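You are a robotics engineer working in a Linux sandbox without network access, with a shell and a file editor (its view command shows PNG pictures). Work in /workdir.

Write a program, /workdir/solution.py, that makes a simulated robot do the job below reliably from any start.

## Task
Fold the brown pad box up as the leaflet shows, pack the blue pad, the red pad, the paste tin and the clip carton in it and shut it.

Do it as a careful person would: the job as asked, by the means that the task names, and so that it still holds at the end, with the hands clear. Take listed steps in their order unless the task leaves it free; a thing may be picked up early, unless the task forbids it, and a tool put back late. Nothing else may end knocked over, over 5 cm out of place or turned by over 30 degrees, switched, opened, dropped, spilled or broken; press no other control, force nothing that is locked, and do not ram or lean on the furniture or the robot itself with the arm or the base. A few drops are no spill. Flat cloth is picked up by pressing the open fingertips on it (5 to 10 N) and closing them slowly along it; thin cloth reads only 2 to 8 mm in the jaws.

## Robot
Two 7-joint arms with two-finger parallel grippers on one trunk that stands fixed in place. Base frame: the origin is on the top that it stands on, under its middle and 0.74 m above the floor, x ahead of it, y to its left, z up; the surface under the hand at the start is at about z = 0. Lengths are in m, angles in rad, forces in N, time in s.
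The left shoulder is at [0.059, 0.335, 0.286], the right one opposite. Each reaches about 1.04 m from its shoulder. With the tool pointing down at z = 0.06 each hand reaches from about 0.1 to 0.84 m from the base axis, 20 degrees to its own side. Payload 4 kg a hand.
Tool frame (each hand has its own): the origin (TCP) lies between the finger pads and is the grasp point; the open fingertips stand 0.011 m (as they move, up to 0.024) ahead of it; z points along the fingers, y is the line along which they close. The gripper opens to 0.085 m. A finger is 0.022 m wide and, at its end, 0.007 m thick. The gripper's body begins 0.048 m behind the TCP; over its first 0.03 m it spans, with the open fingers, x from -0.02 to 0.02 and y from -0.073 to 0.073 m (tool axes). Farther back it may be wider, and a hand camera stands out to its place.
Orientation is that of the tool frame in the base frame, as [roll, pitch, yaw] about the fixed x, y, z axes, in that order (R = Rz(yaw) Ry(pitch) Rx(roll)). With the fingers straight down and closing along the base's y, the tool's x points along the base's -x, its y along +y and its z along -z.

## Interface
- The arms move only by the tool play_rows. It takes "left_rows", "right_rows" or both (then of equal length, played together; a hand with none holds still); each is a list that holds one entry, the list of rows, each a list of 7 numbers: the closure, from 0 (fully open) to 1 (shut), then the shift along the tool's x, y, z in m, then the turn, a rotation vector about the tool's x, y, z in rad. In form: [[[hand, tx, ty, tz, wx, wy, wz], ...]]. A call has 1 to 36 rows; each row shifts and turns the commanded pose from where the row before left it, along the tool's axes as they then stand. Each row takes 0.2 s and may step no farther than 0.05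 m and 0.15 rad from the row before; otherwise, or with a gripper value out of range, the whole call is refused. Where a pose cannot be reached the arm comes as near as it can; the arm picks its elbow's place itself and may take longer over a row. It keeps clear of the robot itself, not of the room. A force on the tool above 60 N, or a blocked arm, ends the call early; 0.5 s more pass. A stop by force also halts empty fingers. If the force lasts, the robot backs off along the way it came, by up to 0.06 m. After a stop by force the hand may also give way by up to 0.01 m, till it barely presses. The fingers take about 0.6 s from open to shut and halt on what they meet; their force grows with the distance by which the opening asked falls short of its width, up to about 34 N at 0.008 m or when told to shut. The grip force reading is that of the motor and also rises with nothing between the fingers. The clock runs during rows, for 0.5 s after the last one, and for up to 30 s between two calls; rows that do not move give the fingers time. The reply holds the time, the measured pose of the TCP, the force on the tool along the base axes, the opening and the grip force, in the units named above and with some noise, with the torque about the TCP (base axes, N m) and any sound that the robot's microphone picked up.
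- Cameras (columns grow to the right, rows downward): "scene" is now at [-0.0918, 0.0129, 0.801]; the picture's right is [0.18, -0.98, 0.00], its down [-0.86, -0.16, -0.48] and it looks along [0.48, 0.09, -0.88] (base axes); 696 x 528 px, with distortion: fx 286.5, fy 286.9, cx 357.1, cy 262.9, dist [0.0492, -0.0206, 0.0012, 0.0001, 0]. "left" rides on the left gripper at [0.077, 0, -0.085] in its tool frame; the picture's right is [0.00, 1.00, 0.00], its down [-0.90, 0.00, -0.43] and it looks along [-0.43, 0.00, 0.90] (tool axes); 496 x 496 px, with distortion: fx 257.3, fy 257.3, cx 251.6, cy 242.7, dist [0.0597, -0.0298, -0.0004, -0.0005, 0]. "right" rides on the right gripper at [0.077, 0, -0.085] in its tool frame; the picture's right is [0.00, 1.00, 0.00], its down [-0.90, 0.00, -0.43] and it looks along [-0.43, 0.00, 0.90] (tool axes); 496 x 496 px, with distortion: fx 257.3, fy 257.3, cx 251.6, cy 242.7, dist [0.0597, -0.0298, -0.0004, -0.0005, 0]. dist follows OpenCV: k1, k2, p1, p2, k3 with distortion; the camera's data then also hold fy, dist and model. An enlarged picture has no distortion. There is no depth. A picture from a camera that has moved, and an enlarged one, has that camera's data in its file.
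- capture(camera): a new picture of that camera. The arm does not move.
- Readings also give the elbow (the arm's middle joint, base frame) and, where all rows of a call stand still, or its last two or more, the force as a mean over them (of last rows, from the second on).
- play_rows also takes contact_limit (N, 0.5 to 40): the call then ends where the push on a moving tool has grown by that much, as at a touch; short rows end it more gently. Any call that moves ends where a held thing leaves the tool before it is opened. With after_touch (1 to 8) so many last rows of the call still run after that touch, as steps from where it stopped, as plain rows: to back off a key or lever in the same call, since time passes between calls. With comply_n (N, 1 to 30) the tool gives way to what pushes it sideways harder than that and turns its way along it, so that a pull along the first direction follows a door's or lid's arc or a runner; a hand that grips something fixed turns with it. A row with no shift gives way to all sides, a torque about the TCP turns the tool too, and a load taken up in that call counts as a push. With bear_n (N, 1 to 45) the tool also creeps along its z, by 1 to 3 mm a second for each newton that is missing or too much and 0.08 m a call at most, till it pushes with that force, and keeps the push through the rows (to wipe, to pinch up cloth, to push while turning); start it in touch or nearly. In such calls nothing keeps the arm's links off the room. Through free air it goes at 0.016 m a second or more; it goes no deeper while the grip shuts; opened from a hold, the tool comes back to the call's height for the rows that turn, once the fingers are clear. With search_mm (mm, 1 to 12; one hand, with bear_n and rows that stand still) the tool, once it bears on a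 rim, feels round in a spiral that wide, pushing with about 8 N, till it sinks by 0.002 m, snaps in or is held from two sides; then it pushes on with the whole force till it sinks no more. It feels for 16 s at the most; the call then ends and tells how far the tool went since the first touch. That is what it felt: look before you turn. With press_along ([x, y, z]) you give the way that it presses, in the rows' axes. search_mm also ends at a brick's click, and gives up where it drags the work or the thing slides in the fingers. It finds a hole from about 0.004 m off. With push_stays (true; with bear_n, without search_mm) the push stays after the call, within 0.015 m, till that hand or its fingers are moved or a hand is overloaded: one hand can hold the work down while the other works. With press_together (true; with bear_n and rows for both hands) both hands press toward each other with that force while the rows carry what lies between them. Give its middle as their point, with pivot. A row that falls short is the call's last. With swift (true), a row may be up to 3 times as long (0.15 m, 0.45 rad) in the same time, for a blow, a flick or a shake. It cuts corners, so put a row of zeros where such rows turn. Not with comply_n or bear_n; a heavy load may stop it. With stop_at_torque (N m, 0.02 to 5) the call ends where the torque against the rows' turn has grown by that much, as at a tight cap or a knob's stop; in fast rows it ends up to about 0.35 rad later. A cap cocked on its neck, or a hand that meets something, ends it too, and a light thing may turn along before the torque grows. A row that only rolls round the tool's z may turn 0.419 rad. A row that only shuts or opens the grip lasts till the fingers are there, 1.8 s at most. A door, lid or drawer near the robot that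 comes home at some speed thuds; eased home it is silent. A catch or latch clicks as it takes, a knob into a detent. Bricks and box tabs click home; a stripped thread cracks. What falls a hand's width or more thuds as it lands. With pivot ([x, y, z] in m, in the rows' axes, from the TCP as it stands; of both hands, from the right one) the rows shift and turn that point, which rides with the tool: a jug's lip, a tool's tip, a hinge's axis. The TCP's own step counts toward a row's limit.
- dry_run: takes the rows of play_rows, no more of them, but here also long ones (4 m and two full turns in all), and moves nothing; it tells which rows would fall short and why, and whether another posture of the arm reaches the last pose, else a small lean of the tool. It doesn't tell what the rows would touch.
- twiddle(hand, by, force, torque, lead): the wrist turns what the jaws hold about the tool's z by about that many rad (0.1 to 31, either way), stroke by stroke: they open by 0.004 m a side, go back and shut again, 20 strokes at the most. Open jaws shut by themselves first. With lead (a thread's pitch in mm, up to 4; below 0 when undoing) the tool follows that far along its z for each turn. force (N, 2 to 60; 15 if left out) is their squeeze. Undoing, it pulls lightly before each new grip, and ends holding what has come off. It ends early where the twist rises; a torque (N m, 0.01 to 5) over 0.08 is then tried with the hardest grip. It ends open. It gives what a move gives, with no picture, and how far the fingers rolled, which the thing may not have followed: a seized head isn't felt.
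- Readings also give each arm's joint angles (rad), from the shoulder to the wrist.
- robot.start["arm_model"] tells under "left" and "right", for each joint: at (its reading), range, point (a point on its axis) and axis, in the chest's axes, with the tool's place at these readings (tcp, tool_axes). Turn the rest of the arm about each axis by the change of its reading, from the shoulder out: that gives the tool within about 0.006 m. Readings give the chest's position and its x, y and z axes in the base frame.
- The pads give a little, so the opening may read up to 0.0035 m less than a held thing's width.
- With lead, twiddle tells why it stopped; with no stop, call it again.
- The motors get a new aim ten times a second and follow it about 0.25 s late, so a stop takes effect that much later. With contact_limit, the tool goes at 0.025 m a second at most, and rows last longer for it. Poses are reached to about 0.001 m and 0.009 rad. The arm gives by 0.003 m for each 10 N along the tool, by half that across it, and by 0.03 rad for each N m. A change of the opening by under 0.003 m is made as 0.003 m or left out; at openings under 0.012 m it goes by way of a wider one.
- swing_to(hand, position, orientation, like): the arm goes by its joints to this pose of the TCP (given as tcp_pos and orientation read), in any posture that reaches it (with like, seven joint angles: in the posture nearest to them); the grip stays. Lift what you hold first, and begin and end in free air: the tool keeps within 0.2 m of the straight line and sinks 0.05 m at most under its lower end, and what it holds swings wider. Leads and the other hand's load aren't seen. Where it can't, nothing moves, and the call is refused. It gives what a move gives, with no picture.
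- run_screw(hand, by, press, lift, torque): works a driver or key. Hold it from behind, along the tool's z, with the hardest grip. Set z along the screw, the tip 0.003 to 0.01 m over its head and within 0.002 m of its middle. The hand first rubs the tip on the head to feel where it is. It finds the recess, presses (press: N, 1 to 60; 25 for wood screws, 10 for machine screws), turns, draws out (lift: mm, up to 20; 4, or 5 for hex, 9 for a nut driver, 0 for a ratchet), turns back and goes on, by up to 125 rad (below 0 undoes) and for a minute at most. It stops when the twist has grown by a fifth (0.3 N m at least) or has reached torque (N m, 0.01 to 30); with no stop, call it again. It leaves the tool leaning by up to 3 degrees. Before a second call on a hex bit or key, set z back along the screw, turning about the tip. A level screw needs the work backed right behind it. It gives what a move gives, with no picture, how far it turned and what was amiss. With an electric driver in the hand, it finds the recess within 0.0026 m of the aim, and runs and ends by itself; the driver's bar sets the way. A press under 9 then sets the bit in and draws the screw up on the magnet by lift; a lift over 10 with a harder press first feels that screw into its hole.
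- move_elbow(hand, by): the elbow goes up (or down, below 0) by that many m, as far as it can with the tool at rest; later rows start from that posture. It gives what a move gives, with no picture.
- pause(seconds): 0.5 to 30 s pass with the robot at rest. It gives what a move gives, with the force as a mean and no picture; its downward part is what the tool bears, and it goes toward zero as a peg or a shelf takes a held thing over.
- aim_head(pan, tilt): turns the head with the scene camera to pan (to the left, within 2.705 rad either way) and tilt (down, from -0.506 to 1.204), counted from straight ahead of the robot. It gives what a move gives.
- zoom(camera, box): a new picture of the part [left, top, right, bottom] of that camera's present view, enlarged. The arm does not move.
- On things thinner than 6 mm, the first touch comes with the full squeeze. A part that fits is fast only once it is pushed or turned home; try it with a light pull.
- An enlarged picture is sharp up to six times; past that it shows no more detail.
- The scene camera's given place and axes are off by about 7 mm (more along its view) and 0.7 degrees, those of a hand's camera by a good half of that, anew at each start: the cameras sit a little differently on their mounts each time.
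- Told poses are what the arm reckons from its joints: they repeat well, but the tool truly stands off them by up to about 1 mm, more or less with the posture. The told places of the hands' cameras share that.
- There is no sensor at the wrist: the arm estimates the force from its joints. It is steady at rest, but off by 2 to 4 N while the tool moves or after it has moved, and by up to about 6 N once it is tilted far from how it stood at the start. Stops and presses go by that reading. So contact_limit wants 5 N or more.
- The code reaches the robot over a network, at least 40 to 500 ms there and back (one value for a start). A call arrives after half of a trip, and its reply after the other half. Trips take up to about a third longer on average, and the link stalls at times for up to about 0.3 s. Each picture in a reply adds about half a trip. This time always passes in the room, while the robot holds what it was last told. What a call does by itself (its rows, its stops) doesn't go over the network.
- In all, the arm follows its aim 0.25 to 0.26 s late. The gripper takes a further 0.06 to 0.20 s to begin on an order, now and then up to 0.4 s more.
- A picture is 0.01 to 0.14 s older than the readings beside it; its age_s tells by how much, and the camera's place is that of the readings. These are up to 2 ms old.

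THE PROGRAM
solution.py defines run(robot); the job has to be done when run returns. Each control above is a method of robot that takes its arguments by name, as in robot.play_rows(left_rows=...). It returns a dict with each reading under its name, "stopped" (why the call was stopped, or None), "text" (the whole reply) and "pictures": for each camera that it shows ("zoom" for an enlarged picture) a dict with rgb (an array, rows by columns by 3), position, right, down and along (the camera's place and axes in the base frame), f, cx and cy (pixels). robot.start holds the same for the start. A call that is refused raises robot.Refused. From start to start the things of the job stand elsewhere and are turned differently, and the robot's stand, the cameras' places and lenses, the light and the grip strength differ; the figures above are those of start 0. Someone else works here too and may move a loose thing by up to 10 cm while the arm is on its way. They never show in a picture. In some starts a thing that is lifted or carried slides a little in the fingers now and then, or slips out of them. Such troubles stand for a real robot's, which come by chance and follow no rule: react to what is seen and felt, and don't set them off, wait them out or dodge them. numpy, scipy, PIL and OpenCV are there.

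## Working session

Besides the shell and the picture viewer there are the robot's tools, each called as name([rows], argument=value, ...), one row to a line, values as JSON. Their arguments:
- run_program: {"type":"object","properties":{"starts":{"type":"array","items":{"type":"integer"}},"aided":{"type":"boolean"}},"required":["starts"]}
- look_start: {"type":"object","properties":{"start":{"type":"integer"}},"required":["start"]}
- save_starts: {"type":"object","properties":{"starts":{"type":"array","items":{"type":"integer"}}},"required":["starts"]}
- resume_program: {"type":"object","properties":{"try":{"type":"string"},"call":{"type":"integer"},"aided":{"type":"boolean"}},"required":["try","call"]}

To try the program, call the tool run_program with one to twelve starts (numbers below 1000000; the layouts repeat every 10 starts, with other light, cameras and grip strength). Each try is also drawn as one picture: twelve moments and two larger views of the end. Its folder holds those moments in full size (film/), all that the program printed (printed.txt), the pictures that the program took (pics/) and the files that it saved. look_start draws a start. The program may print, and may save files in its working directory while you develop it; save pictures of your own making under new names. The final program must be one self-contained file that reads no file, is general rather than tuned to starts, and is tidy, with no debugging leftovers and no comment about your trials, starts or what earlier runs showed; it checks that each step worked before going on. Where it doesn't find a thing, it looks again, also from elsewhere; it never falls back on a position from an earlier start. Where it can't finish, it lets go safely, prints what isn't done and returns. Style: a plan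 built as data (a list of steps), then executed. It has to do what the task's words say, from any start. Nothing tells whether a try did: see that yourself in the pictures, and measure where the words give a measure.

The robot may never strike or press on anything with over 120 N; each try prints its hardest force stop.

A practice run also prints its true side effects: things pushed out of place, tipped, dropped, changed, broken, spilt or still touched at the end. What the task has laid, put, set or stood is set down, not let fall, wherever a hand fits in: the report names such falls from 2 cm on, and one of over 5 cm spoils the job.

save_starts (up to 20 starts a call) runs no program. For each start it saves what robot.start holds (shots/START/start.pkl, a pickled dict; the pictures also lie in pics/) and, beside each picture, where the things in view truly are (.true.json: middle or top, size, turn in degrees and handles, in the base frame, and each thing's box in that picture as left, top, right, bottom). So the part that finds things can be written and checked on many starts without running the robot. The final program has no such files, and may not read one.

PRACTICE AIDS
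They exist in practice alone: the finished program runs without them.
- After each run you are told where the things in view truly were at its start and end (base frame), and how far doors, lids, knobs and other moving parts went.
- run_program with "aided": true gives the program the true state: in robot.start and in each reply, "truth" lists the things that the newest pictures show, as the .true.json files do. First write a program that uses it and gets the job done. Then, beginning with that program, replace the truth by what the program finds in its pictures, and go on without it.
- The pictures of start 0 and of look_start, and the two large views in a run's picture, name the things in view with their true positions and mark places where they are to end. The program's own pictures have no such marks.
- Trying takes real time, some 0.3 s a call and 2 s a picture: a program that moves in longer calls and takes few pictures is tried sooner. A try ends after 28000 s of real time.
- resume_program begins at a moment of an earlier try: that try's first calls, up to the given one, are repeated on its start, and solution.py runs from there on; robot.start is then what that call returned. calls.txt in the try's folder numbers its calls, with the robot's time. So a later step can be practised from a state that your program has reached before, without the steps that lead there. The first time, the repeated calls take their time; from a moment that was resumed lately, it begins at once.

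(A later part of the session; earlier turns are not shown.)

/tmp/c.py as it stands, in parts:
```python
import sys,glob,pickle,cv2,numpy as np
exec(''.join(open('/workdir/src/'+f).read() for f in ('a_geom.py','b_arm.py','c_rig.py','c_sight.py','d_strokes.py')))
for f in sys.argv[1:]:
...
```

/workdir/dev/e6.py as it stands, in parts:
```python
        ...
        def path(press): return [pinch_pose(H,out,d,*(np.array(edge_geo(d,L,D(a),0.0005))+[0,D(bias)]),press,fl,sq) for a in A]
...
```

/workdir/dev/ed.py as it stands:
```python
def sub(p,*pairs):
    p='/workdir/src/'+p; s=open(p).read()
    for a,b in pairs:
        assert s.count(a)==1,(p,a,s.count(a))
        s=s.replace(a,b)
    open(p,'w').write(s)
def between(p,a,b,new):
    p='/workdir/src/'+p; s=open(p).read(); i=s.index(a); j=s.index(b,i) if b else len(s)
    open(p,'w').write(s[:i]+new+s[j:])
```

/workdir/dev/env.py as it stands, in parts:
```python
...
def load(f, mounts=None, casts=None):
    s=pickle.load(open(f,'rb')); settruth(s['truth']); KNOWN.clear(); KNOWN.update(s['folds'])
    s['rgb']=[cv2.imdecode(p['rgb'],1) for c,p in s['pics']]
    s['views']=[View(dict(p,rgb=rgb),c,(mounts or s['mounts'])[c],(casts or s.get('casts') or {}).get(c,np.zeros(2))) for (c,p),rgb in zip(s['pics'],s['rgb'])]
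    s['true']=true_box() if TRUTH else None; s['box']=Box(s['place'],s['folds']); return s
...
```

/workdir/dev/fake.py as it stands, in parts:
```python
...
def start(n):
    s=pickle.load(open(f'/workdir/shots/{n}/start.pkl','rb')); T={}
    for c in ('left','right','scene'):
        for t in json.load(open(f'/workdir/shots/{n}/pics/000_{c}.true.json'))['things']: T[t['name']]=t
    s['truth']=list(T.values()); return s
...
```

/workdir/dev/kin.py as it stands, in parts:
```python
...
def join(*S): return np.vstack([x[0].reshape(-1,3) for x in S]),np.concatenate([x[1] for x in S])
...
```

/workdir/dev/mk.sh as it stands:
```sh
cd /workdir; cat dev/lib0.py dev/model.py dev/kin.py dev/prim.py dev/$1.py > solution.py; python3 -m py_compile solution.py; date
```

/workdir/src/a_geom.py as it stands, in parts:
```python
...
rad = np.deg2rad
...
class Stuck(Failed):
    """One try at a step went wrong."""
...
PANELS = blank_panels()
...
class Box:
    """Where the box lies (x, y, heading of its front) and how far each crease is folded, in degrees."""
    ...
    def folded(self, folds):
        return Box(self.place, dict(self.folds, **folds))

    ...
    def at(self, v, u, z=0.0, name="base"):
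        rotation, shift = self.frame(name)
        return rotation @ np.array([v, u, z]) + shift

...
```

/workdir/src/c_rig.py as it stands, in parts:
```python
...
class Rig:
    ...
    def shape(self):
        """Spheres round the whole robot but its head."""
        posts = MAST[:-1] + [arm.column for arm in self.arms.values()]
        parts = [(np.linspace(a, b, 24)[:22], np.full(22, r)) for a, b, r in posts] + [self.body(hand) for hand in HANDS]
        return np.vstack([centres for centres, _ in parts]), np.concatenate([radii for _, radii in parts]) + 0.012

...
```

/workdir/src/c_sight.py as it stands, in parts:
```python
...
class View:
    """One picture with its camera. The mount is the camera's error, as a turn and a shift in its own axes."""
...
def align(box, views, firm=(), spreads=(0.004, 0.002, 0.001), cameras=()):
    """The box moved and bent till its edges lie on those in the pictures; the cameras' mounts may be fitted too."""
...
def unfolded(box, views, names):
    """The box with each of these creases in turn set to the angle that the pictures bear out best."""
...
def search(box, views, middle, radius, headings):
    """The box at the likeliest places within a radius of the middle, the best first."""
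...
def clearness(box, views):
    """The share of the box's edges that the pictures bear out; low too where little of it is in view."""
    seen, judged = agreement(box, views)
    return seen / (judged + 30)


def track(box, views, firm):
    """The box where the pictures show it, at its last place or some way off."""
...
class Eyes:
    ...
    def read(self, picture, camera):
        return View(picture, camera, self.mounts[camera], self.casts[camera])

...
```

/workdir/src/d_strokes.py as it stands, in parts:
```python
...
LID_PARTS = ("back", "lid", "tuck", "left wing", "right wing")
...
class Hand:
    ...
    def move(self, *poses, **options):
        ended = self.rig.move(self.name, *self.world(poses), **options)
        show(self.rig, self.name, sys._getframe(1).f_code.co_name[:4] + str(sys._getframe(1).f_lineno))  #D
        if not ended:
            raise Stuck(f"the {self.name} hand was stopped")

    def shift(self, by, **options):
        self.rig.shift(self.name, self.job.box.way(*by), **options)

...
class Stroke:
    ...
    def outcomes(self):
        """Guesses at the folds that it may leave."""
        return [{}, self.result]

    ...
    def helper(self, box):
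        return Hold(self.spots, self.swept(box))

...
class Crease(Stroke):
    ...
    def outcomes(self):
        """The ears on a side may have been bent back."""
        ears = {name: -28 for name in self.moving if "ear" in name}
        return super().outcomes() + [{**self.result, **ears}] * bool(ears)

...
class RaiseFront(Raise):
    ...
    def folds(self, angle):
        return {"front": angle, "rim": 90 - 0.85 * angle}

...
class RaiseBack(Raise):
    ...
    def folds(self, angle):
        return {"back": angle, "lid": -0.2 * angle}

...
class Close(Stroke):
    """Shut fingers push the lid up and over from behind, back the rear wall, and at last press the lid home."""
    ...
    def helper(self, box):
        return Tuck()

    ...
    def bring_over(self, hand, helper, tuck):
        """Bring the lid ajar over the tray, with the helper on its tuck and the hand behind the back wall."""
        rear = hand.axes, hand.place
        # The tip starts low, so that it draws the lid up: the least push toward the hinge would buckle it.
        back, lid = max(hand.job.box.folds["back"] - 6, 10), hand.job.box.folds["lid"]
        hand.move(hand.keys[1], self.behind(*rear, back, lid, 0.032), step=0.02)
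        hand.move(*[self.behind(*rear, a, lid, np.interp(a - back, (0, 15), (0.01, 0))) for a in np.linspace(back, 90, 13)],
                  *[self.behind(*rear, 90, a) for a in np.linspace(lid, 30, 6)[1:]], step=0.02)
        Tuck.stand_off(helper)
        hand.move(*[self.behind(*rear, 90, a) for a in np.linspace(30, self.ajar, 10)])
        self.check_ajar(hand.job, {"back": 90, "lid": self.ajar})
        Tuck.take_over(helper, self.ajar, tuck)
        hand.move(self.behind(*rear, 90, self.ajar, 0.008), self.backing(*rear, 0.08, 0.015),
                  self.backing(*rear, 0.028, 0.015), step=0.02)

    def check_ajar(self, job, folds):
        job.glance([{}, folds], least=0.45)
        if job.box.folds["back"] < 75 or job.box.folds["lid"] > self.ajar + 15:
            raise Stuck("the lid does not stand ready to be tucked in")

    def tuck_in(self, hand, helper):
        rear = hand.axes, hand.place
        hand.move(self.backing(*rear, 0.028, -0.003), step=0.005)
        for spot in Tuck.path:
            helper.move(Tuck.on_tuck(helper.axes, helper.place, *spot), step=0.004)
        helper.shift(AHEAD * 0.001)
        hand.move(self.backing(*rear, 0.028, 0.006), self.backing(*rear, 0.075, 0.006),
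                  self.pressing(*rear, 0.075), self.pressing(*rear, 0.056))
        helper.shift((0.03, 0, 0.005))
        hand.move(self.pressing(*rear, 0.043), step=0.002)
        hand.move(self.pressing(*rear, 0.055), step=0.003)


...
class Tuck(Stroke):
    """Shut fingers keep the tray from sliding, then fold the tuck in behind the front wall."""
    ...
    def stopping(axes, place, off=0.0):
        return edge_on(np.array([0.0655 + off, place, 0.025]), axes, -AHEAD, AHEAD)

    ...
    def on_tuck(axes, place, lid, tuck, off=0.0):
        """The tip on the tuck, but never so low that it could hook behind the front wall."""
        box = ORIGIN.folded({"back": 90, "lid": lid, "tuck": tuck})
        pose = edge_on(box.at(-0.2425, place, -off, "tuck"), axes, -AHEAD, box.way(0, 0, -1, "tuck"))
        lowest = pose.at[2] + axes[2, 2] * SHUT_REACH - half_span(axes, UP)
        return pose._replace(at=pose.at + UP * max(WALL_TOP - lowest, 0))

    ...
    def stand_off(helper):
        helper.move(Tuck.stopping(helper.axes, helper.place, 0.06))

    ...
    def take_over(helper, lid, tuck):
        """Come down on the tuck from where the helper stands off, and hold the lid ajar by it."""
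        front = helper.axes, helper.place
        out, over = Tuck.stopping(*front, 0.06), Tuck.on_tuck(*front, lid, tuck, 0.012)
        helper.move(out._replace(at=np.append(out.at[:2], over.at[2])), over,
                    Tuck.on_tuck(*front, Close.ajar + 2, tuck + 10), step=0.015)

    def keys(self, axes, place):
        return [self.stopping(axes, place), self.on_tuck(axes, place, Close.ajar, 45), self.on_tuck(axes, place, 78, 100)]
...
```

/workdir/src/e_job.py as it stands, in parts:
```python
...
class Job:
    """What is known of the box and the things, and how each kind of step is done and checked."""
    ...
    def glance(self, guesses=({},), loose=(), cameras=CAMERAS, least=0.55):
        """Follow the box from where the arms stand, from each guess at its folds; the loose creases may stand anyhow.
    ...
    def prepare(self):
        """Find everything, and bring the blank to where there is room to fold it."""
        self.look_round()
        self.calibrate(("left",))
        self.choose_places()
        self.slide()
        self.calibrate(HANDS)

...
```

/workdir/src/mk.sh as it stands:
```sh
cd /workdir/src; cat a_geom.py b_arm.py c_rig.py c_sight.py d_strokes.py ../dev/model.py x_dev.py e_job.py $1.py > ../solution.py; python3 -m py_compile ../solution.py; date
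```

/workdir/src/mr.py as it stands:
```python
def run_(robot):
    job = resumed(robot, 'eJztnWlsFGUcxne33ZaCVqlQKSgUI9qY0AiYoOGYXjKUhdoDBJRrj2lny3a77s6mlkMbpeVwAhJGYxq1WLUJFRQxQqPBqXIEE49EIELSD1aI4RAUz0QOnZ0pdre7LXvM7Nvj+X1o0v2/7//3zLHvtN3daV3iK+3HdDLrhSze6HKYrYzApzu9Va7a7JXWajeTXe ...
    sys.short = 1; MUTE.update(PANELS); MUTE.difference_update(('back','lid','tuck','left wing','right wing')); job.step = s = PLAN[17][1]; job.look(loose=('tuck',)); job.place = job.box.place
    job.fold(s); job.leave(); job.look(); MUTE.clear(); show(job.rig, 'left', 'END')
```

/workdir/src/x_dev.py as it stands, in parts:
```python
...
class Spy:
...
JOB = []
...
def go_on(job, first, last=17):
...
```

resume_program(try="069_start200", call=630, aided=true)

```text
start 200: the program ran to its end; ended at 1358 s after 241 calls; force stops 0; side effects: pad box lid is still touched; picture: runs/077_start200/film.png
truly, at the start (base frame, m): brown pad box middle [0.308, -0.007, 0.002], turned 77.0 degrees; blue pad middle [0.428, 0.268, 0.021], turned 95.0 degrees; brown pad box inside top [0.307, -0.006, 0.003], turned 77.0 degrees; red pad middle [0.351, 0.264, 0.021], turned 90.0 degrees; paste tin middle [0.272, 0.261, 0.023], turned 101.0 degrees; clip carton middle [0.197, 0.257, 0.023], turned 97.0 degrees; brown pad box front wall middle [0.392, -0.026, 0.002], turned to -0.0 degrees (shut 90.0, open 0.0); brown pad box wall top middle [0.416, -0.032, 0.002], turned to -0.0 degrees (shut 90.0, open 0.0); brown pad box inner wall middle [0.44, -0.038, 0.002], turned to -0.0 degrees (shut 90.0, open 0.0); brown pad box right front ear middle [0.426, 0.11, 0.002], turned to -0.0 degrees (shut 90.0, open 0.0); brown pad box right side middle [0.341, 0.13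, 0.002], turned to 0.0 degrees (shut 90.0, open 0.0); brown pad box back wall middle [0.225, 0.013, 0.002], turned to -0.0 degrees (shut 90.0, open 0.0); brown pad box left front ear middle [0.362, -0.164, 0.002], turned to -0.0 degrees (shut 90.0, open 0.0); brown pad box left side middle [0.276, -0.143, 0.002], turned to 0.0 degrees (shut 90.0, open 0.0); brown pad box right back ear middle [0.258, 0.15, 0.002], turned to 0.0 degrees (shut 90.0, open 0.0); brown pad box left back ear middle [0.193, -0.124, 0.002], turned to 0.0 degrees (shut 90.0, open 0.0)
truly, at the end (base frame, m): brown pad box middle [0.4, -0.162, 0.002], turned 51.0 degrees; blue pad middle [0.344, -0.183, 0.012], turned 51.0 degrees; brown pad box inside top [0.399, -0.161, 0.003], turned 51.0 degrees; red pad middle [0.404, -0.101, 0.012], turned 52.0 degrees; paste tin middle [0.453, -0.135, 0.014], turned 107.0 degrees; clip carton middle [0.398, -0.201, 0.014], turned 51.0 degrees; brown pad box lid middle [0.373, -0.14, 0.085], turned to 61.7 degrees (shut 90.0, open 0.0); brown pad box lid flap middle [0.408, -0.168, 0.143], turned to -32.5 degrees (shut 90.0, open 0.0); brown pad box wall top middle [0.447, -0.2, 0.045], turned to 81.2 degrees (shut 90.0, open 0.0); brown pad box inner wall middle [0.444, -0.198, 0.025], turned to 97.8 degrees (shut 90.0, open 0.0); brown pad box front wall middle [0.45, -0.202, 0.023], turned to 89.4 degrees (shut 90.0, open 0.0); brown pad box back wall middle [0.345, -0.117, 0.022], turned to 73.0 degrees (shut 90.0, open 0.0); brown pad box left lid wing middle [0.312, -0.236, 0.075], turned to 95.2 degrees (shut 90.0, open 0.0); brown pad box left front ear middle [0.389, -0.272, 0.024], turned to 89.5 degrees (shut 90.0, open 0.0); brown pad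 box left back ear middle [0.292, -0.197, 0.023], turned to 88.0 degrees (shut 90.0, open 0.0); brown pad box right lid wing middle [0.454, -0.06, 0.076], turned to 95.7 degrees (shut 90.0, open 0.0)
truly, parts that move: brown pad box front wall turns from 90 (shut) to 0 (open) degrees: -0 at the start, -0 to 89.4 on the way, 89.4 at the end; brown pad box wall top turns from 90 (shut) to 0 (open) degrees: -0 at the start, -0 to 81.2 on the way, 81.2 at the end; brown pad box inner wall turns from 90 (shut) to 0 (open) degrees: -0 at the start, -0 to 98.1 on the way, 97.8 at the end; brown pad box right front ear turns from 90 (shut) to 0 (open) degrees: -0 at the start, -0 to 89.5 on the way, 89.5 at the end; brown pad box right side turns from 90 (shut) to 0 (open) degrees: 0 at the start, 0 to 89.2 on the way, 88.9 at the end; brown pad box back wall turns from 90 (shut) to 0 (open) degrees: -0 at the start, -0 to 90.6 on the way, 73 at the end; brown pad box left front ear turns from 90 (shut) to 0 (open) degrees: -0 at the start, -0 to 89.6 on the way, 89.5 at the end; brown pad box left side turns from 90 (shut) to 0 (open) degrees: 0 at the start, 0 to 88.8 on the way, 88.8 at the end
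0.2] -0.025 c0.7 right z[-0.5   0.22 -0.84] x[0.  1.  0.3] -0.025 c1.1
   SEE 0.63 err [-1.9 -0.9 -1. ] moved 0.016 #783
slide [ 0.393 -0.173  5.422] -> [ 0.376 -0.149  5.497] [('left', (0.03, -0.119, 0.03))]
   SEE 0.74 err [-1.8 -1.1  0.3] moved 0.005 #792
  perf1934 B52 L52 T-32 lW96 rW96 | lag [0 0 0] F [ 0  3 -1] w30 | 0.395 -0.174 -48 #793 1307s
  perf1936 B51 L52 T-32 lW96 rW96 | lag [0 0 0] F [2 1 0] w3 | 0.378 -0.151 -45 #795 1311s
  costs ['1.5', '1.6', '1.6']
   left z[ 0.17 -0.46 -0.87] x[ 0.   0.9 -0.5] -0.025 c0.5 right z[-0.5   0.22 -0.84] x[0.  1.  0.3] -0.025 c1.0
  sett1750 B51 L51 T-32 lW96 rW96 | lag [1 0 0] F [ 2 -1 -1] w0 | 0.377 -0.150 -45 #809 1326s
  brin1805 B51 L52 T-32 lW96 rW96 | lag [ 1  0 -1] F [1 2 0] w0 | 0.377 -0.150 -45 #812 1330s
  brin1806 B91 L51 T-32 lW96 rW96 | lag [-2 -1  0] F [-4  4  1] w0 | 0.377 -0.150 -45 #813 1333s
  stan1838 B78 L51 T-32 lW96 rW96 | lag [0 0 0] F [ 0 -1  0] w0 | 0.387 -0.153 -41 #814 1334s
   SEE 0.59 err [-4.6  0.6 -0.5] moved 0.021 #817
  take1845 B78 L51 T-32 lW96 rW96 | lag [0 1 0] F [ 0 -1  1] w0 | 0.387 -0.153 -41 #818 1340s
  tuck1778 B77 L51 T-32 lW96 rW96 | lag [0 0 0] F [-1  2 -3] w0 | 0.398 -0.157 -38 #819 1342s
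  tuck1780 B77 L51 T-32 lW96 rW96 | lag [0 0 0] F [ 0 -1  0] w0 | 0.398 -0.157 -38 #820 1342s
  tuck1780 B77 L51 T-32 lW96 rW96 | lag [0 0 0] F [1 0 0] w0 | 0.398 -0.157 -38 #821 1344s
  tuck1780 B77 L51 T-32 lW96 rW96 | lag [ 0  0 -1] F [0 0 0] w0 | 0.398 -0.157 -38 #822 1345s
  tuck1780 B77 L51 T-32 lW96 rW96 | lag [ 0  0 -1] F [0 0 1] w0 | 0.398 -0.157 -38 #823 1346s
  tuck1780 B77 L51 T-32 lW96 rW96 | lag [0 0 0] F [0 0 0] w0 | 0.398 -0.157 -38 #824 1347s
  tuck1780 B77 L51 T-32 lW96 rW96 | lag [0 0 0] F [0 0 0] w0 | 0.398 -0.157 -38 #825 1348s
  tuck1782 B86 L60 T-65 lW96 rW96 | lag [ 0 -1 13] F [-10   5  24] w0 | 0.401 -0.162 -39 #827 1350s
  tuck1785 B86 L84 T-52 lW96 rW95 | lag [3 0 8] F [-1  3 14] w0 | 0.400 -0.162 -39 #829 1353s
  tuck1786 B86 L83 T-48 lW96 rW95 | lag [ 1  0 -1] F [1 1 0] w0 | 0.400 -0.162 -39 #830 1355s
Traceback (most recent call last):
  File "solution.py", line 809, in edge
    found = sample(self.slope, uv)
  File "solution.py", line 735, in sample
    return cv2.remap(image, rows, None, cv2.INTER_LINEAR).reshape(uv.shape[:-1] + image.shape[2:])
           ~~~~~~~~~^^^^^^^^^^^^^^^^^^^^^^^^^^^^^^^^^^^^^
cv2.error: OpenCV(4.12.0) /io/opencv/modules/imgproc/src/imgwarp.cpp:1703: error: (-215:Assertion failed) !_map1.empty() in function 'remap'
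```

```bash
cd /workdir; grep -v "refused\|room" runs/077_start200/printed.txt | sed 's/ lW9. rW9.//; s/ w0 / /' | cut -c1-150 | head -84; sed -n 1,12p src/c_sight.py; sed -n '/^def visible_edges/,/^def align/p' src/c_sight.py
```

```text
   SEE 0.74 err [0.7 1.9 0.1] moved 0.029 | [30] 377 | [29] 376 #598
  costs ['1.2', '1.3', '1.4']
   left z[ 0.17  0.25 -0.95] x[-1.   0.  -0.2] 0 c0.6 right z[-0.5   0.   -0.87] x[-0. -1.  0.] 0 c0.7
  sett1750 B23 T31 lW100 rW97 | lag [ 1 -1  0] F [ 2  0 -1] | 0.374 -0.150 -45 #606 990s
  brin1761 B23 T31 | lag [-1  0  0] F [0 1 2] | 0.374 -0.150 -45 #609 993s
  brin1762 B91 L28 T31 | lag [ 0 -1  0] F [-1  0  2] | 0.374 -0.150 -45 #610 998s
  stan1838 B91 L27 T31 | lag [0 1 0] F [0 0 0] | 0.374 -0.150 -45 #611 999s
  brin1765 B91 L58 T31 | lag [0 0 2] F [0 2 4] | 0.374 -0.150 -45 #612 1002s
   SEE 0.63 err [2.3 1.6 0.4] moved 0.005 #615
  take1845 B89 L67 T40 | lag [0 1 0] F [2 0 1] | 0.374 -0.150 -45 #616 1007s
  brin1768 B89 L67 T40 | lag [-1 -1 -1] F [0 2 2] | 0.374 -0.150 -45 #617 1009s
  tuck1778 B91 L66 T39 | lag [-2 -1  0] F [-4  3  2] | 0.376 -0.152 -45 #618 1011s
  tuck1780 B91 L71 T38 | lag [0 0 0] F [1 0 2] | 0.376 -0.152 -45 #619 1012s
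  tuck1780 B91 L75 T35 | lag [0 0 0] F [2 1 1] | 0.376 -0.152 -45 #620 1013s
  tuck1780 B91 L78 T32 | lag [-1  0  0] F [-1  1  1] | 0.376 -0.152 -45 #621 1014s
  tuck1780 B91 L82 T32 | lag [1 0 0] F [0 0 2] | 0.376 -0.152 -45 #622 1015s
  tuck1780 B91 L86 T30 | lag [0 0 1] F [ 0 -1  3] | 0.376 -0.152 -45 #623 1016s
  tuck1780 B91 L87 T17 | lag [-1  0  3] F [-2 -1  9] | 0.376 -0.152 -45 #624 1018s
  tuck1782 B91 L87 T16 | lag [ 0 -1  0] F [0 0 0] | 0.376 -0.152 -45 #626 1020s
  tuck1785 B88 L88 T27 | lag [ 0 -1  4] F [-1  1  8] | 0.376 -0.152 -45 #628 1023s
  tuck1786 B87 L84 T28 | lag [-1 -1  0] F [ 0  2 -1] | 0.376 -0.152 -45 #629 1025s
   SEE 0.67 err [1.4 0.5 0.6] moved 0.003 | [79, 56, 79, 100, 97] 211 | [79, 59, 58, 100, 98] 195 #634
  REST    B79 L63 T29 | lag [-1 -1  0] F [-1  0  0] | 0.376 -0.152 -45 #634 1027s
   AGAIN
  costs ['1.2', '1.3', '1.3']
   left z[ 0.17  0.   -0.98] x[-1.   0.  -0.2] 0 c0.3 right z[-0.5   0.22 -0.84] x[-0.  -1.  -0.3] 0 c0.9
   SEE 0.50 err [-3.   0.4  0.7] moved 0.006 #642
   SEE 0.51 err [-2.8  0.4  0.6] moved 0.005 #645
   SEE 0.55 err [-9.2 -0.8  0.3] moved 0.011 #651
   SEE 0.66 err [-9.2 -0.1 -0.2] moved 0.012 | [66, 36, 44, 87, 89, 83, 100] 281 #656
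  costs ['1.3', '1.4', '1.4']
   left z[ 0.17 -0.46 -0.87] x[-0.  -0.9  0.5] 0 c0.4 right z[-0.5   0.22 -0.84] x[0.  1.  0.3] 0 c0.9
  sett1750 B52 L51 T29 | lag [1 0 0] F [2 1 0] | 0.376 -0.152 -45 #665 1086s
   SEE 0.77 err [-2.2  1.1  0.3] moved 0.003 #667
  brin1805 B52 L51 T29 | lag [-1  0  0] F [0 2 0] | 0.375 -0.151 -45 #668 1090s
  brin1806 B90 L50 T29 | lag [-2 -1  0] F [-3  2  3] | 0.375 -0.151 -45 #669 1093s
  stan1838 B86 L50 T29 | lag [0 0 0] F [0 0 0] | 0.378 -0.155 -45 #670 1094s
   SEE 0.65 err [ 1.2 -0.6 -1.1] moved 0.013 #673
  take1845 B83 L69 T52 | lag [2 0 1] F [3 0 2] | 0.378 -0.156 -45 #674 1101s
  tuck1778 B91 L69 T34 | lag [ 0 -1 -1] F [-4  3  0] | 0.382 -0.161 -47 #675 1102s
  tuck1780 B91 L73 T33 | lag [0 0 1] F [ 1 -1  1] | 0.382 -0.161 -47 #676 1103s
  tuck1780 B90 L77 T32 | lag [0 0 0] F [1 1 1] | 0.382 -0.161 -47 #677 1104s
  tuck1780 B89 L80 T32 | lag [2 0 1] F [2 0 2] | 0.382 -0.161 -47 #678 1105s
  tuck1780 B91 L83 T32 | lag [0 0 1] F [1 1 2] | 0.382 -0.161 -47 #679 1106s
  tuck1780 B91 L86 T25 | lag [-1  0  1] F [-1 -1  5] | 0.382 -0.161 -47 #680 1107s
  tuck1780 B91 L86 T19 | lag [-2  0  3] F [-2  0  8] | 0.382 -0.161 -47 #681 1108s
  tuck1782 B91 L87 T17 | lag [0 0 0] F [0 1 0] | 0.383 -0.161 -47 #683 1111s
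  tuck1785 B88 L88 T26 | lag [1 0 5] F [1 1 9] | 0.383 -0.161 -47 #685 1114s
  tuck1786 B87 L85 T28 | lag [ 0  0 -1] F [ 0  2 -1] | 0.383 -0.161 -47 #686 1116s
   SEE 0.60 err [0.6 1.9 0.3] moved 0.008 | [87, 48, 54, 93, 98] 108 | [78, 58, 111, 96, 97] 93 | [74, 62, 23, 85, 74] 87 | [87, 49, 54, 105, 98] 104 
  REST    B78 L64 T30 | lag [ 0  0 -1] F [1 1 0] | 0.382 -0.161 -47 #691 1118s
   AGAIN
  costs ['1.5', '1.6', '1.6']
   left z[ 0.   -0.47 -0.88] x[ 1. -0.  0.] 0 c0.4 right z[-0.5   0.22 -0.84] x[-0.  -1.  -0.3] 0 c1.0
   SEE 0.49 err [-4.   0.5  0.9] moved 0.008 #699
   SEE 0.50 err [-4.1  0.   1.1] moved 0.008 #702
   SEE 0.45 err [-1.   3.3 -0.2] moved 0.003 #709
   SEE 0.73 err [-0.9  0.2  0.6] moved 0.004 | [54, 49, 30, 74, 73, 90, 101] 261 #714
  costs ['1.2', '1.2', '1.3']
   left z[ 0.17  0.   -0.98] x[-1.   0.  -0.2] 0 c0.5 right z[-0.5   0.22 -0.84] x[0.  1.  0.3] 0 c0.7
  sett1750 B52 L52 T30 | lag [1 0 0] F [ 2  0 -2] | 0.382 -0.160 -47 #725 1195s
  brin1805 B52 L52 T30 | lag [0 1 0] F [0 1 1] | 0.381 -0.160 -47 #728 1198s
  brin1806 B83 L50 T30 | lag [-1  0  0] F [-4  1  2] | 0.381 -0.160 -47 #729 1201s
  stan1838 B78 L50 T30 | lag [ 0 -1  0] F [ 0 -1  1] | 0.384 -0.163 -47 #730 1202s
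   SEE 0.60 err [-2.8  1.3  0.1] moved 0.003 #733
  take1845 B78 L50 T30 | lag [0 0 0] F [-1  0  0] | 0.385 -0.163 -47 #734 1209s
  tuck1778 B78 L50 T30 | lag [ 0  0 -1] F [-3  1  0] | 0.389 -0.167 -47 #735 1210s
  tuck1780 B78 L50 T30 | lag [0 0 0] F [0 0 0] | 0.389 -0.167 -47 #736 1211s
  tuck1780 B78 L50 T30 | lag [0 0 0] F [0 0 0] | 0.389 -0.167 -47 #737 1212s
  tuck1780 B78 L50 T30 | lag [-1 -1  0] F [0 0 0] | 0.389 -0.167 -47 #738 1214s
  tuck1780 B78 L50 T30 | lag [0 0 1] F [0 1 0] | 0.389 -0.167 -47 #739 1214s
  tuck1780 B77 L50 T30 | lag [0 0 0] F [0 0 0] | 0.389 -0.167 -47 #740 1216s
  tuck1780 B77 L50 T30 | lag [0 0 0] F [0 0 0] | 0.389 -0.167 -47 #741 1216s
  tuck1782 B91 L61 T-70 | lag [-2  0 10] F [-13   4  20] | 0.395 -0.174 -47 #743 1219s
  tuck1785 B89 L81 T-48 | lag [3 0 8] F [-2  2 12] | 0.395 -0.174 -47 #745 1222s
  tuck1786 B86 L81 T-35 | lag [0 0 0] F [0 1 0] | 0.395 -0.174 -47 #746 1224s
   SEE 0.69 err [ 0.7  0.3 -1.6] moved 0.025 | [75, 49, 75, 105, 74] 226 | [74, 48, 32, 1, 98] 224 | [74, 50, 80, 99, 98] 234 #751
  REST    B74 L61 T-32 | lag [0 0 0] F [0 2 0] | 0.395 -0.174 -47 #751 1226s
   AGAIN
  costs ['1.5', '1.8', '1.9']
   left z[ 0.   -0.47 -0.88] x[-1.  0.  0.] -0.025 c0.4 right z[-0.5   0.22 -0.84] x[0.  1.  0.3] -0.025 c1.1
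   SEE 0.49 err [-6.1 -0.5 -3.5] moved 0.018 #759
   SEE 0.49 err [-5.9 -0.5 -3.4] moved 0.017 #762
   SEE 0.53 err [-6.3 -2.5  2.1] moved 0.014 #770
# ---------------------------------------------------------------- pictures

def sample(image, uv):
    """The image's values at many points; zero outside it."""
    uv = np.asarray(uv, np.float32)
    rows = uv.reshape(-1, uv.shape[-2], 2)
    return cv2.remap(image, rows, None, cv2.INTER_LINEAR).reshape(uv.shape[:-1] + image.shape[2:])


def blur(image, sigma):
    return cv2.GaussianBlur(image.astype(np.float32), (0, 0), sigma)

def visible_edges(box, eye, names=PANELS):
    """Points on the edges of these panels that the box does not hide from the eye, their directions and their panels."""
    frames = {name: box.frame(name) for name in PANELS}
    points, directions, owners = [], [], []
    for name in names:
        rows, (rotation, shift), fold = EDGES[name], frames[name], rad(box.folds[name])
        sight = (eye - shift) @ rotation - rows[:, :3]
        face, edge = sight[:, 2] * (rows[:, 2] - CARD / 2) > 0, (sight * rows[:, 6:9]).sum(1)
        parent = (sight[:, 2] * np.cos(fold) - edge * np.sin(fold)) * (rows[:, 2] - CARD / 2) > 0
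        crease = np.where((rows[:, 2] > 0) == (fold > 0), face & parent, face | parent) & (abs(fold) > 0.5)
        rows = rows[np.where(rows[:, 9], crease, face | (edge > 0))]
        mitre = rows[:, 6:9] * rows[:, 9:] * (CARD / 2 - rows[:, 2:3]) * np.tan(fold / 2)
        points.append((rows[:, :3] + mitre) @ rotation.T + shift)
        directions.append(rows[:, 3:6] @ rotation.T)
        owners += [list(PANELS).index(name)] * len(rows)
    points, directions = np.vstack(points), np.vstack(directions)
    seen = np.ones(len(points), bool)
    for name, (rotation, shift) in frames.items():
        local, far = (points - shift) @ rotation, (eye - shift) @ rotation
        height, top = local[:, 2] - CARD / 2, far[2] - CARD / 2
        crossing = local[:, :2] + (far[:2] - local[:, :2]) * (height / (height - top))[:, None]
        seen &= ~((height * np.sign(top) < -0.0021) & (outside_by(HULLS[name], crossing) < 0))
    return points[seen], directions[seen], np.array(owners, int)[seen]


def traced(view, points, directions, offsets):
    """For edge points: their pixels, the step in the picture per metre across the edge, and what is seen that far across."""
    uv = view.project(points)
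    normals = unit(view.project(points + 0.001 * directions) - uv)[:, ::-1] * [1, -1]
    across = normals * view.focal[0] / norm(points - view.pose()[0], axis=1, keepdims=True)
    return uv, across, *view.edge(uv[:, None] + across[:, None] * np.array(offsets)[:, None], normals[:, None])


def agreement(box, views, names=PANELS, play=0.0007):
    """How much of these panels' edges the pictures show: the sum of their clarity, and how many were judged."""
    total = np.zeros(2)
    for view in views:
        points, directions, _ = visible_edges(box, view.pose()[0], names)
        if len(points):
            *_, clarity, usable = traced(view, points, directions, (-play, 0, play))
            total += (clarity.max(1) * usable[:, 1]).sum(), usable[:, 1].sum()
    return total


def evidence(box, views, names=PANELS, play=0.0007):
    """Edges that are seen, less those that should be and are not."""
    return agreement(box, views, names, play) @ [2, -1]


OFFSETS = np.arange(-28, 29) * 0.0005
MOUNT_PLAY = [0.01, 0.01, 0.01, 0.005, 0.005, 0.01]


def align(box, views, firm=(), spreads=(0.004, 0.002, 0.001), cameras=()):
```

```bash
cd /workdir; f=$(ls runs/077_start200/snap_*look.pkl | tail -1); echo $f; python3 /tmp/c.py $f 2>&1 | tail -12; cat > /tmp/c2.py <<'EOF'
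import sys,glob,pickle,cv2,numpy as np
exec(''.join(open('/workdir/src/'+f).read() for f in ('a_geom.py','b_arm.py','c_rig.py','c_sight.py','d_strokes.py')))
s=pickle.load(open(sys.argv[1],'rb'))
views=[View(dict(p,rgb=cv2.imdecode(p['rgb'],1)),cam,s['mounts'][cam],s['casts'][cam]) for cam,p in s['pics']]
box=Box(s['place'],s['folds']); print(box.place, {k:round(v) for k,v in box.folds.items()})
old=visible_edges
def visible_edges(box,eye,names=PANELS):
    r=old(box,eye,names)
    if not len(r[0]) and names is PANELS: print('EMPTY',box.place,{k:round(v,1) for k,v in box.folds.items()},eye)
    return r
for g in Close().outcomes():
    try: fit=track(box.folded(g),views,s['firm']); align(unfolded(fit,views,LID_PARTS),views,s['firm'])
    except Exception as e: print(g,repr(e)[:60])
EOF
python3 /tmp/c2.py $f
```

```text
runs/077_start200/snap_0835_look.pkl
ns/077_start200/snap_0835_look.pkl [73, 62, -32] [84, 48, 70] 111| [87, 96, 87] 31| [58, 45, 55] -57| [72, 42, 54] 192| [88, 49, 55] 56| [74, 49, 23] 217| [74, 48, 105] 249| [73, 55, 3] 202| [73, 62, -31] 274| [74, 51, 11] 212|
[ 0.38395153 -0.14953273  5.55957475] {'base': 0, 'front': 90, 'rim': 81, 'inner': 98, 'back': 85, 'lid': 46, 'tuck': 71, 'left side': 90, 'left front ear': 90, 'left back ear': 84, 'left wing': 95, 'right side': 90, 'right front ear': 90, 'right back ear': 95, 'right wing': 95}
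```

```bash
cd /workdir; tail -32 runs/077_start200/printed.txt | cut -c1-140 | tail -12; cat >> /tmp/c2.py <<'EOF'
for g in Close().outcomes():
    b=box.folded(g)
    try: clearness(b,views); search(b,[views[0]],b.place,0.13,b.place[2]+rad(np.arange(-45,46,3)))
    except Exception as e: print(g,repr(e)[:60])
EOF
python3 /tmp/c2.py runs/077_start200/snap_0835_look.pkl | tail -3; sed -n '/^def search/,/^def track/p;/^class Eyes/,$p' src/c_sight.py
```

```text
  tuck1782 B86 L60 T-65 lW96 rW96 | lag [ 0 -1 13] F [-10   5  24] w0 | 0.401 -0.162 -39 #827 1350s
  tuck1785 B86 L84 T-52 lW96 rW95 | lag [3 0 8] F [-1  3 14] w0 | 0.400 -0.162 -39 #829 1353s
  tuck1786 B86 L83 T-48 lW96 rW95 | lag [ 1  0 -1] F [1 1 0] w0 | 0.400 -0.162 -39 #830 1355s
Traceback (most recent call last):
  File "solution.py", line 809, in edge
    found = sample(self.slope, uv)
  File "solution.py", line 735, in sample
    return cv2.remap(image, rows, None, cv2.INTER_LINEAR).reshape(uv.shape[:-1] + image.shape[2:])
           ~~~~~~~~~^^^^^^^^^^^^^^^^^^^^^^^^^^^^^^^^^^^^^
cv2.error: OpenCV(4.12.0) /io/opencv/modules/imgproc/src/imgwarp.cpp:1703: error: (-215:Assertion failed) !_map1.empty() in function 'remap'


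{'back': 52, 'lid': 47, 'tuck': 55} IndexError('index 32700 is out of bounds for axis 0 with siz
{'back': 70, 'lid': 47, 'tuck': 55} IndexError('index -943 is out of bounds for axis 0 with size
{'back': 88, 'lid': 47, 'tuck': 55} IndexError('index -216 is out of bounds for axis 1 with size
def search(box, views, middle, radius, headings):
    """The box at the likeliest places within a radius of the middle, the best first."""
    step, half = 0.004, 70
    count = int(radius / step) + half
    ticks = np.arange(-count, count + 1) * step
    ground = np.stack(np.meshgrid(middle[0] + ticks, middle[1] + ticks, [CARD], indexing="ij"), -1)[:, :, 0]
    field, cover = 0, 0
    for view in views:
        uv = view.project(ground)
        fine = view.focal[0] * step / view.pose()[0][2]
        grey = sample(blur(view.light.mean(-1), 0.4 * fine), uv)
        usable = cv2.erode(np.uint8(sample(view.slope[..., 2].copy(), uv) > 0.99), np.ones((3, 3), np.uint8))
        slope = cv2.Sobel(grey, cv2.CV_32F, 0, 1, scale=0.125) + 1j * cv2.Sobel(grey, cv2.CV_32F, 1, 0, scale=0.125)
        field, cover = field + usable * slope ** 2 / (np.abs(slope) ** 2 + 0.025 ** 2), cover + usable
    field = field / np.maximum(cover, 1)
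    spectrum = fft.fft2(ndimage.gaussian_filter(field, 0.7), [fft.next_fast_len(len(ticks))] * 2)
    eye, found = views[0].pose()[0], []
    for heading in headings:
        trial = box.moved([*middle[:2], heading])
        points, directions, _ = visible_edges(trial, eye)
        ends = [(eye + (p - eye) * ((eye[2] - CARD) / (eye[2] - p[:, 2]))[:, None])[:, :2]
                for p in (points, points + 0.001 * directions)]
        along = unit(ends[1] - ends[0]) @ [1, 1j]
        pattern = np.zeros(spectrum.shape, complex)
        np.add.at(pattern, tuple(np.rint((ends[0] - middle[:2]) / step).astype(int).T), -along ** 2)
        scores = fft.ifft2(spectrum * fft.fft2(pattern).conj()).real[half:len(ticks) - half, half:len(ticks) - half]
        i, j = np.unravel_index(scores.argmax(), scores.shape)
        found.append((scores[i, j], trial.moved([*ground[i + half, j + half, :2], heading])))
    return [trial for _, trial in sorted(found, key=lambda pair: -pair[0])]


def clearness(box, views):
    """The share of the box's edges that the pictures bear out; low too where little of it is in view."""
    seen, judged = agreement(box, views)
    return seen / (judged + 30)


def track(box, views, firm):
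class Eyes:
    """The three cameras, with what is known of their errors."""

    def __init__(self, rig):
        self.rig, self.scene = rig, None
        self.mounts = {camera: np.zeros(6) for camera in CAMERAS}
        self.casts = {camera: np.zeros(2) for camera in CAMERAS}

    def read(self, picture, camera):
        return View(picture, camera, self.mounts[camera], self.casts[camera])

    def view(self, camera):
        return self.read(self.rig.call("capture", camera=camera)["pictures"][camera], camera)

    def aim(self, pan, tilt):
        self.rig.call("aim_head", pan=float(np.clip(pan, -2.7, 2.7)), tilt=float(min(tilt, 1.2)))
        self.scene = self.view("scene")
        return self.scene

    def face(self, point):
        away = point - MAST[-1][0]
        return self.aim(np.arctan2(away[1], away[0]), np.arctan2(-away[2], norm(away[:2])))

    def panorama(self, offset=0.0):
        return [self.aim(pan + offset, 1.2) for pan in (2.2, 1.2, -2.4, -1.6, -0.8, 0.2)]

    def closeup(self, points):
        """An enlarged picture of the part of the scene that holds these points."""
        if not self.scene.shows(points).all():
            self.face(points.mean(0))
        uv = self.scene.project(points)
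        middle, half = (uv.min(0) + uv.max(0)) / 2, np.ptp(uv, axis=0).max() / 2 + 16
        box = np.clip([middle - half, middle + half], 0, self.scene.light.shape[1::-1]).astype(int)
        return self.read(self.rig.call("zoom", camera="scene", box=box.ravel().tolist())["pictures"]["zoom"], "scene")

    def look(self, points, cameras):
        return [self.closeup(points) if camera == "scene" else self.view(camera) for camera in cameras]

    def learn(self, box, views):
        """Fit the cameras' mounts and colour casts to pictures of the box; gives the box, or None if they do not agree."""
        before = {view.camera: view.mount.copy() for view in views}
        box = align(reconcile(box, views), views, (), (0.004, 0.003, 0.002, 0.001, 0.001), list(before))
        shares = [seen / judged for seen, judged in (agreement(box, [view]) for view in views) if judged > 60]
        print('  learn', np.round(shares, 2), '%.2f' % clearness(box, views))  #D
        if min(shares, default=0) < 0.4:
            for camera, mount in before.items():
                self.mounts[camera][:] = mount
            return None
        for camera in before:
            spots = [(view, view.project(box.points())) for view in views if view.camera == camera]
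            tints = np.vstack([sample(view.tint, uv)[sample(np.uint8(view.true_card), uv) > 0] + view.cast for view, uv in spots])
            if len(tints) > 50:
                self.casts[camera] = np.median(tints, 0) - CARD_TINT
        return box
```

```bash
cd /workdir/dev; cat > /tmp/e.py <<'EOF'
from ed import *
sub('c_sight.py', ('''    rows = uv.reshape(-1, uv.shape[-2], 2)
    return cv2.remap(image, rows, None, cv2.INTER_LINEAR).reshape(uv.shape[:-1] + image.shape[2:])
''', '''    shape = uv.shape[:-1] + image.shape[2:]
    if not uv.size:
        return np.zeros(shape, image.dtype)
    return cv2.remap(image, uv.reshape(-1, uv.shape[-2], 2), None, cv2.INTER_LINEAR).reshape(shape)
'''))
sub('d_strokes.py',
('''        self.check_ajar(hand.job, {"back": 90, "lid": self.ajar})
''', '''        hand.job.glance([{}, {"back": 90, "lid": self.ajar}], least=0.45)
        if hand.job.box.folds["back"] < 75 or hand.job.box.folds["lid"] > self.ajar + 15:
            raise Stuck("the lid does not stand ready to be tucked in")
'''),
('''    def check_ajar(self, job, folds):
        job.glance([{}, folds], least=0.45)
        if job.box.folds["back"] < 75 or job.box.folds["lid"] > self.ajar + 15:
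            raise Stuck("the lid does not stand ready to be tucked in")

''', ''),
('''        Tuck.stand_off(helper)
        self.check_ajar(hand.job, {"back": 90})
        Tuck.take_over(helper, hand.job.box.folds["lid"], tuck)
''', '''        # The tray gives way a little once it is let go, but the lid's hinge stays at the fingers.
        Tuck.stand_off(helper)
        Tuck.take_over(helper, 35, tuck)
'''),
('''        out, over = Tuck.stopping(*front, 0.06), Tuck.on_tuck(*front, lid, tuck, 0.012)
        helper.move(out._replace(at=np.append(out.at[:2], over.at[2])), over,
                    Tuck.on_tuck(*front, Close.ajar + 2, tuck + 10), step=0.015)
''', '''        out, over = Tuck.stopping(*front, 0.06), Tuck.on_tuck(*front, lid, tuck, 0.012)
        helper.move(out._replace(at=np.append(out.at[:2], over.at[2])), over,
                    *[Tuck.on_tuck(*front, a, tuck) for a in range(lid, Close.ajar, 9)],
                    Tuck.on_tuck(*front, Close.ajar + 2, tuck + 10), step=0.015)
'''),
('''            helper.move(Tuck.on_tuck(helper.axes, helper.place, *spot), step=0.004)
''', '''            helper.move(Tuck.on_tuck(helper.axes, helper.place, *spot), step=0.004)
            if SABOTAGE and spot is Tuck.path[SABOTAGE[-1]]: SABOTAGE.pop(); helper.shift((0.03, 0, 0.02)); raise Stuck('SABOTAGE')  #D
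'''),
)
open('/workdir/src/x_dev.py','a').write("SABOTAGE = []\n")
open('/workdir/src/m8.py','w').write('''def run_(robot):
    job = Job(Spy(robot)); JOB.append(job); SABOTAGE[:] = [1 + int(robot.start['left_tcp_pos'][0] * 1e4) % 3]
    job.prepare()
    go_on(job, 0)
''')
EOF
PYTHONPATH=. python3 /tmp/e.py; sh ../src/mk.sh m8; sed -n '/^== 0/,/^== 1 /p' ../runs/075_start145/printed.txt | cut -c1-140 | grep -v "refused\|room"
```

```text
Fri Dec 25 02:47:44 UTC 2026
== 0 fold the left side up #198
  costs ['1.7', '1.7', '1.8']
   right z[-0.46  0.17 -0.87] x[0.1 1.  0.2] -0.04 c1.1 left z[ 0.18 -0.18 -0.97] x[-0.7  0.7 -0.3] (0.035, -0.035) c0.5
  sett1344 rfe1 | lag [ 0  0 -1] F [0 0 0] w0 | -0.195 -0.284 -117 #206 418s
  foll1453 rfe1 | lag [-1  6  2] F [ 3 18  6] w0 | -0.200 -0.285 -116 #214 426s
  foll1453 lS4 rfe1 | lag [-1  6  1] F [ 3 18 -1] w0 | -0.202 -0.285 -115 #215 427s
  foll1453 lS4 rfe1 | lag [-1  4  0] F [ 1 10 -2] w0 | -0.202 -0.285 -115 #216 428s
  foll1453 rfe1 | lag [0 1 0] F [-2 -1 -1] w0 | -0.202 -0.285 -115 #217 429s
  foll1453 rfe1 | lag [-1  6  2] F [ 5 21  7] w0 | -0.202 -0.285 -115 #219 432s
  foll1453 lS5 rfe1 | lag [-2  7  1] F [ 3 20  2] w0 | -0.206 -0.284 -115 #220 433s
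  foll1453 lS4 rfe1 | lag [-2  5  0] F [ 1 16  0] w0 | -0.206 -0.284 -115 #221 434s
  foll1453 rfe1 | lag [ 0 -1  0] F [1 4 0] w0 | -0.206 -0.284 -115 #222 435s
  foll1453 rfe1 | lag [-1  5  2] F [ 5 17  7] w0 | -0.206 -0.284 -115 #224 438s
  foll1453 lS4 | lag [-2  8  1] F [ 2 22 -1] w0 | -0.210 -0.282 -114 #225 439s
  foll1453 lS4 | lag [-2  6  0] F [ 0 18  0] w0 | -0.210 -0.282 -114 #226 440s
  foll1453  | lag [ 0  0 -1] F [-1  1 -1] w0 | -0.210 -0.282 -114 #227 441s
  the left side slipped off the fingertip
   SEE 0.91 err [ 0.6 -0.2 -0.2] moved 0.019 | [0, 0, 0] 380 | [0, -4, 0] 383 | [3, 4, 0] 380 | [3, 4, -4] 380 #233
  REST     | lag [ 0  0 -1] F [0 0 0] w0 | -0.205 -0.280 -114 #233 444s
   AGAIN
  costs ['2.0', '2.1', '2.2']
   right z[-0.46  0.17 -0.87] x[0.1 1.  0.2] -0.04 c1.4 left z[ 0.26 -0.   -0.97] x[ 1.  -0.   0.3] (0.035, -0.035) c0.7
  sett1344  | lag [ 0  0 -1] F [0 0 0] w0 | -0.205 -0.280 -114 #241 465s
  foll1453  | lag [-1  7  2] F [ 3 18  5] w0 | -0.208 -0.281 -114 #248 473s
  foll1453 lS4 | lag [-1  7  0] F [ 3 17 -1] w0 | -0.210 -0.280 -114 #249 474s
  foll1453 lS5 | lag [-1  5  0] F [ 2 13 -1] w0 | -0.210 -0.280 -114 #250 475s
  foll1453  | lag [ 0 -1  0] F [-1  2 -2] w0 | -0.210 -0.280 -114 #251 476s
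  foll1453  | lag [0 7 2] F [ 5 18  5] w0 | -0.210 -0.280 -113 #253 478s
  foll1453 lS5 | lag [-2  8  0] F [ 3 18  0] w0 | -0.213 -0.280 -113 #254 480s
  foll1453 lS5 | lag [-2  7  0] F [ 1 13  0] w0 | -0.213 -0.280 -113 #255 481s
  foll1453  | lag [0 0 0] F [ 0  1 -1] w0 | -0.213 -0.280 -113 #256 482s
  foll1453  | lag [0 7 2] F [ 4 19  5] w0 | -0.213 -0.280 -113 #258 484s
  foll1453 lS4 | lag [-2  9  1] F [ 4 23  0] w0 | -0.216 -0.278 -112 #259 486s
  foll1453 lS4 | lag [-2  7  0] F [ 1 16  0] w0 | -0.217 -0.278 -112 #260 486s
  foll1453  | lag [0 0 0] F [0 1 0] w0 | -0.217 -0.278 -112 #261 488s
  the left side slipped off the fingertip
   SEE 0.90 err [ 0.8 -0.4 -0.1] moved 0.015 | [0, -4, 0] 355 | [0, 0, 0] 363 | [1, 0, 0] 362 | [1, 0, -4] 361 #267
  REST     | lag [0 0 0] F [-1  1 -1] w0 | -0.213 -0.277 -112 #267 491s
   AGAIN
slide [-0.214 -0.278  4.323] -> [-0.2   -0.275  4.189] [('right', (0.135, 0)), ('left', (-0.2, 0.09))]
  sett1344  | lag [0 0 0] F [0 0 1] w0 | -0.213 -0.277 -112 #275 517s
  sett1344  | lag [ 0 -1  0] F [1 0 0] w0 | -0.213 -0.277 -112 #277 519s
  drag     | lag [1 1 4] F [ 2  5 11] w0 | -0.204 -0.275 -116 #280 524s
  drag     | lag [ 1 -3  5] F [ 0 -5  8] w0 | -0.204 -0.275 -116 #280 524s
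   SEE 0.88 err [1.3 0.2 0.2] moved 0.014 #285
  costs ['2.0', '2.1', '2.1']
   right z[-0.64  0.   -0.77] x[ 0.8 -0.  -0.6] -0.04 c1.4 left z[ 0.26 -0.   -0.97] x[-0. -1. -0.] (0.035, -0.035) c0.6
  sett1344  | lag [-1  0  0] F [ 0  0 -1] w0 | -0.203 -0.275 -117 #293 539s
  foll1453  | lag [-1  6  3] F [ 2 19 10] w0 | -0.206 -0.277 -117 #301 546s
  foll1453 lS2 | lag [0 5 0] F [ 1 19  0] w0 | -0.209 -0.277 -116 #302 548s
  foll1453 lS3 | lag [ 0  4 -1] F [ 0 12 -1] w0 | -0.209 -0.277 -117 #303 549s
  foll1453 lS15 | lag [ 0  3 -1] F [ 1 11 -3] w0 | -0.209 -0.277 -117 #304 550s
  foll1453 lS33 | lag [0 4 1] F [ 3 14  0] w0 | -0.209 -0.277 -117 #305 551s
  foll1453 lS56 | lag [0 3 0] F [0 8 1] w0 | -0.209 -0.277 -116 #306 552s
   beyond -0.003
  foll1453 lS24 | lag [0 0 0] F [1 2 2] w0 | -0.209 -0.277 -116 #307 554s
  foll1453 lS136 lfe-2 lbe-2 | lag [0 2 1] F [ 1 11  2] w0 | -0.209 -0.277 -117 #308 557s
  foll1453 lS85 lfe-26 lbe-27 | lag [0 0 0] F [ 0 -1 -2] w0 | -0.209 -0.277 -117 #314 564s
   SEE 0.84 err [ 0.4 -0.2  0.2] moved 0.004 | [86, -28, -28] 269 | [84, -25, -30] 272 | [84, -25, -30] 277 | [85, -27, -30] 275 #319
  REST    lS85 lfe-26 lbe-27 | lag [0 0 0] F [-1  2  0] w0 | -0.206 -0.276 -117 #319 566s
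== 1 fold the right side up #319
```

```bash
cd /workdir; cat > dev/slips.py <<'EOF'
import glob,re,collections,numpy as np
OUT={0:(0,1),1:(0,-1),6:(1,0),9:(0,1),10:(0,-1),11:(-1,0)}
S=collections.defaultdict(list)
for f in sorted(glob.glob('/workdir/runs/*/printed.txt')):
    if int(f.split('/')[3][:3])<56: continue
    k=None; cur=None
    for l in open(f,errors='ignore'):
        if l.startswith('== '): k=int(l.split()[1]); cur=None
        m=re.match(r'\s+(left|right) z\[(.*?)\] x\[(.*?)\]',l)
        if m and k in OUT:
            z=np.array(m[2].split(),float); x=np.array(m[3].split(),float); o=np.array(OUT[k])
            cur=[round(float(z[:2]@o),1), abs(round(float(z[0]*o[1]-z[1]*o[0]),1)), int(abs(x[:2]@o)>0.7), 0]
        elif cur and l.startswith('  foll'): cur[3]+=1
        elif cur and ('beyond' in l or 'slipped off' in l):
            if cur[3]: S[('side' if k<2 else 'top' if k==6 else 'tuck' if k==11 else 'wing',cur[0],cur[2],cur[1])].append('X' if 'slipped' in l else '.' if cur[3]<=6 else 'r')
            cur=None
for k in sorted(S): print(k,''.join(S[k]))
EOF
python3 dev/slips.py
```

```text
('side', 0.0, 0, 0.0) .
('side', 0.0, 0, 0.6) .
('side', 0.0, 1, 0.0) .......................................
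('side', 0.0, 1, 0.3) .............................
('side', 0.0, 1, 0.5) ...........
('side', 0.2, 1, 0.0) .
('side', 0.2, 1, 0.2) .
('side', 0.2, 1, 0.5) .r.XX
('top', 0.0, 0, 0.0) ..
('top', 0.0, 0, 0.3) ..
('top', 0.0, 0, 0.5) .
('top', 0.0, 1, 0.0) .......
('top', 0.0, 1, 0.3) ............................
('top', 0.0, 1, 0.5) ..
('top', 0.2, 0, 0.2) .
('top', 0.2, 1, 0.2) .
('tuck', 0.0, 0, 0.0) ..
('tuck', 0.0, 1, 0.0) .
('tuck', 0.0, 1, 0.3) .................................
('tuck', 0.0, 1, 0.5) ....
('tuck', 0.2, 1, 0.2) r
('tuck', 0.2, 1, 0.5) .
('wing', 0.0, 0, 0.3) .
('wing', 0.0, 1, 0.0) .....................
('wing', 0.0, 1, 0.3) .......................................................
('wing', 0.0, 1, 0.5) ....
('wing', 0.2, 1, 0.0) .
('wing', 0.2, 1, 0.2) .
('wing', 0.2, 1, 0.5) .
```

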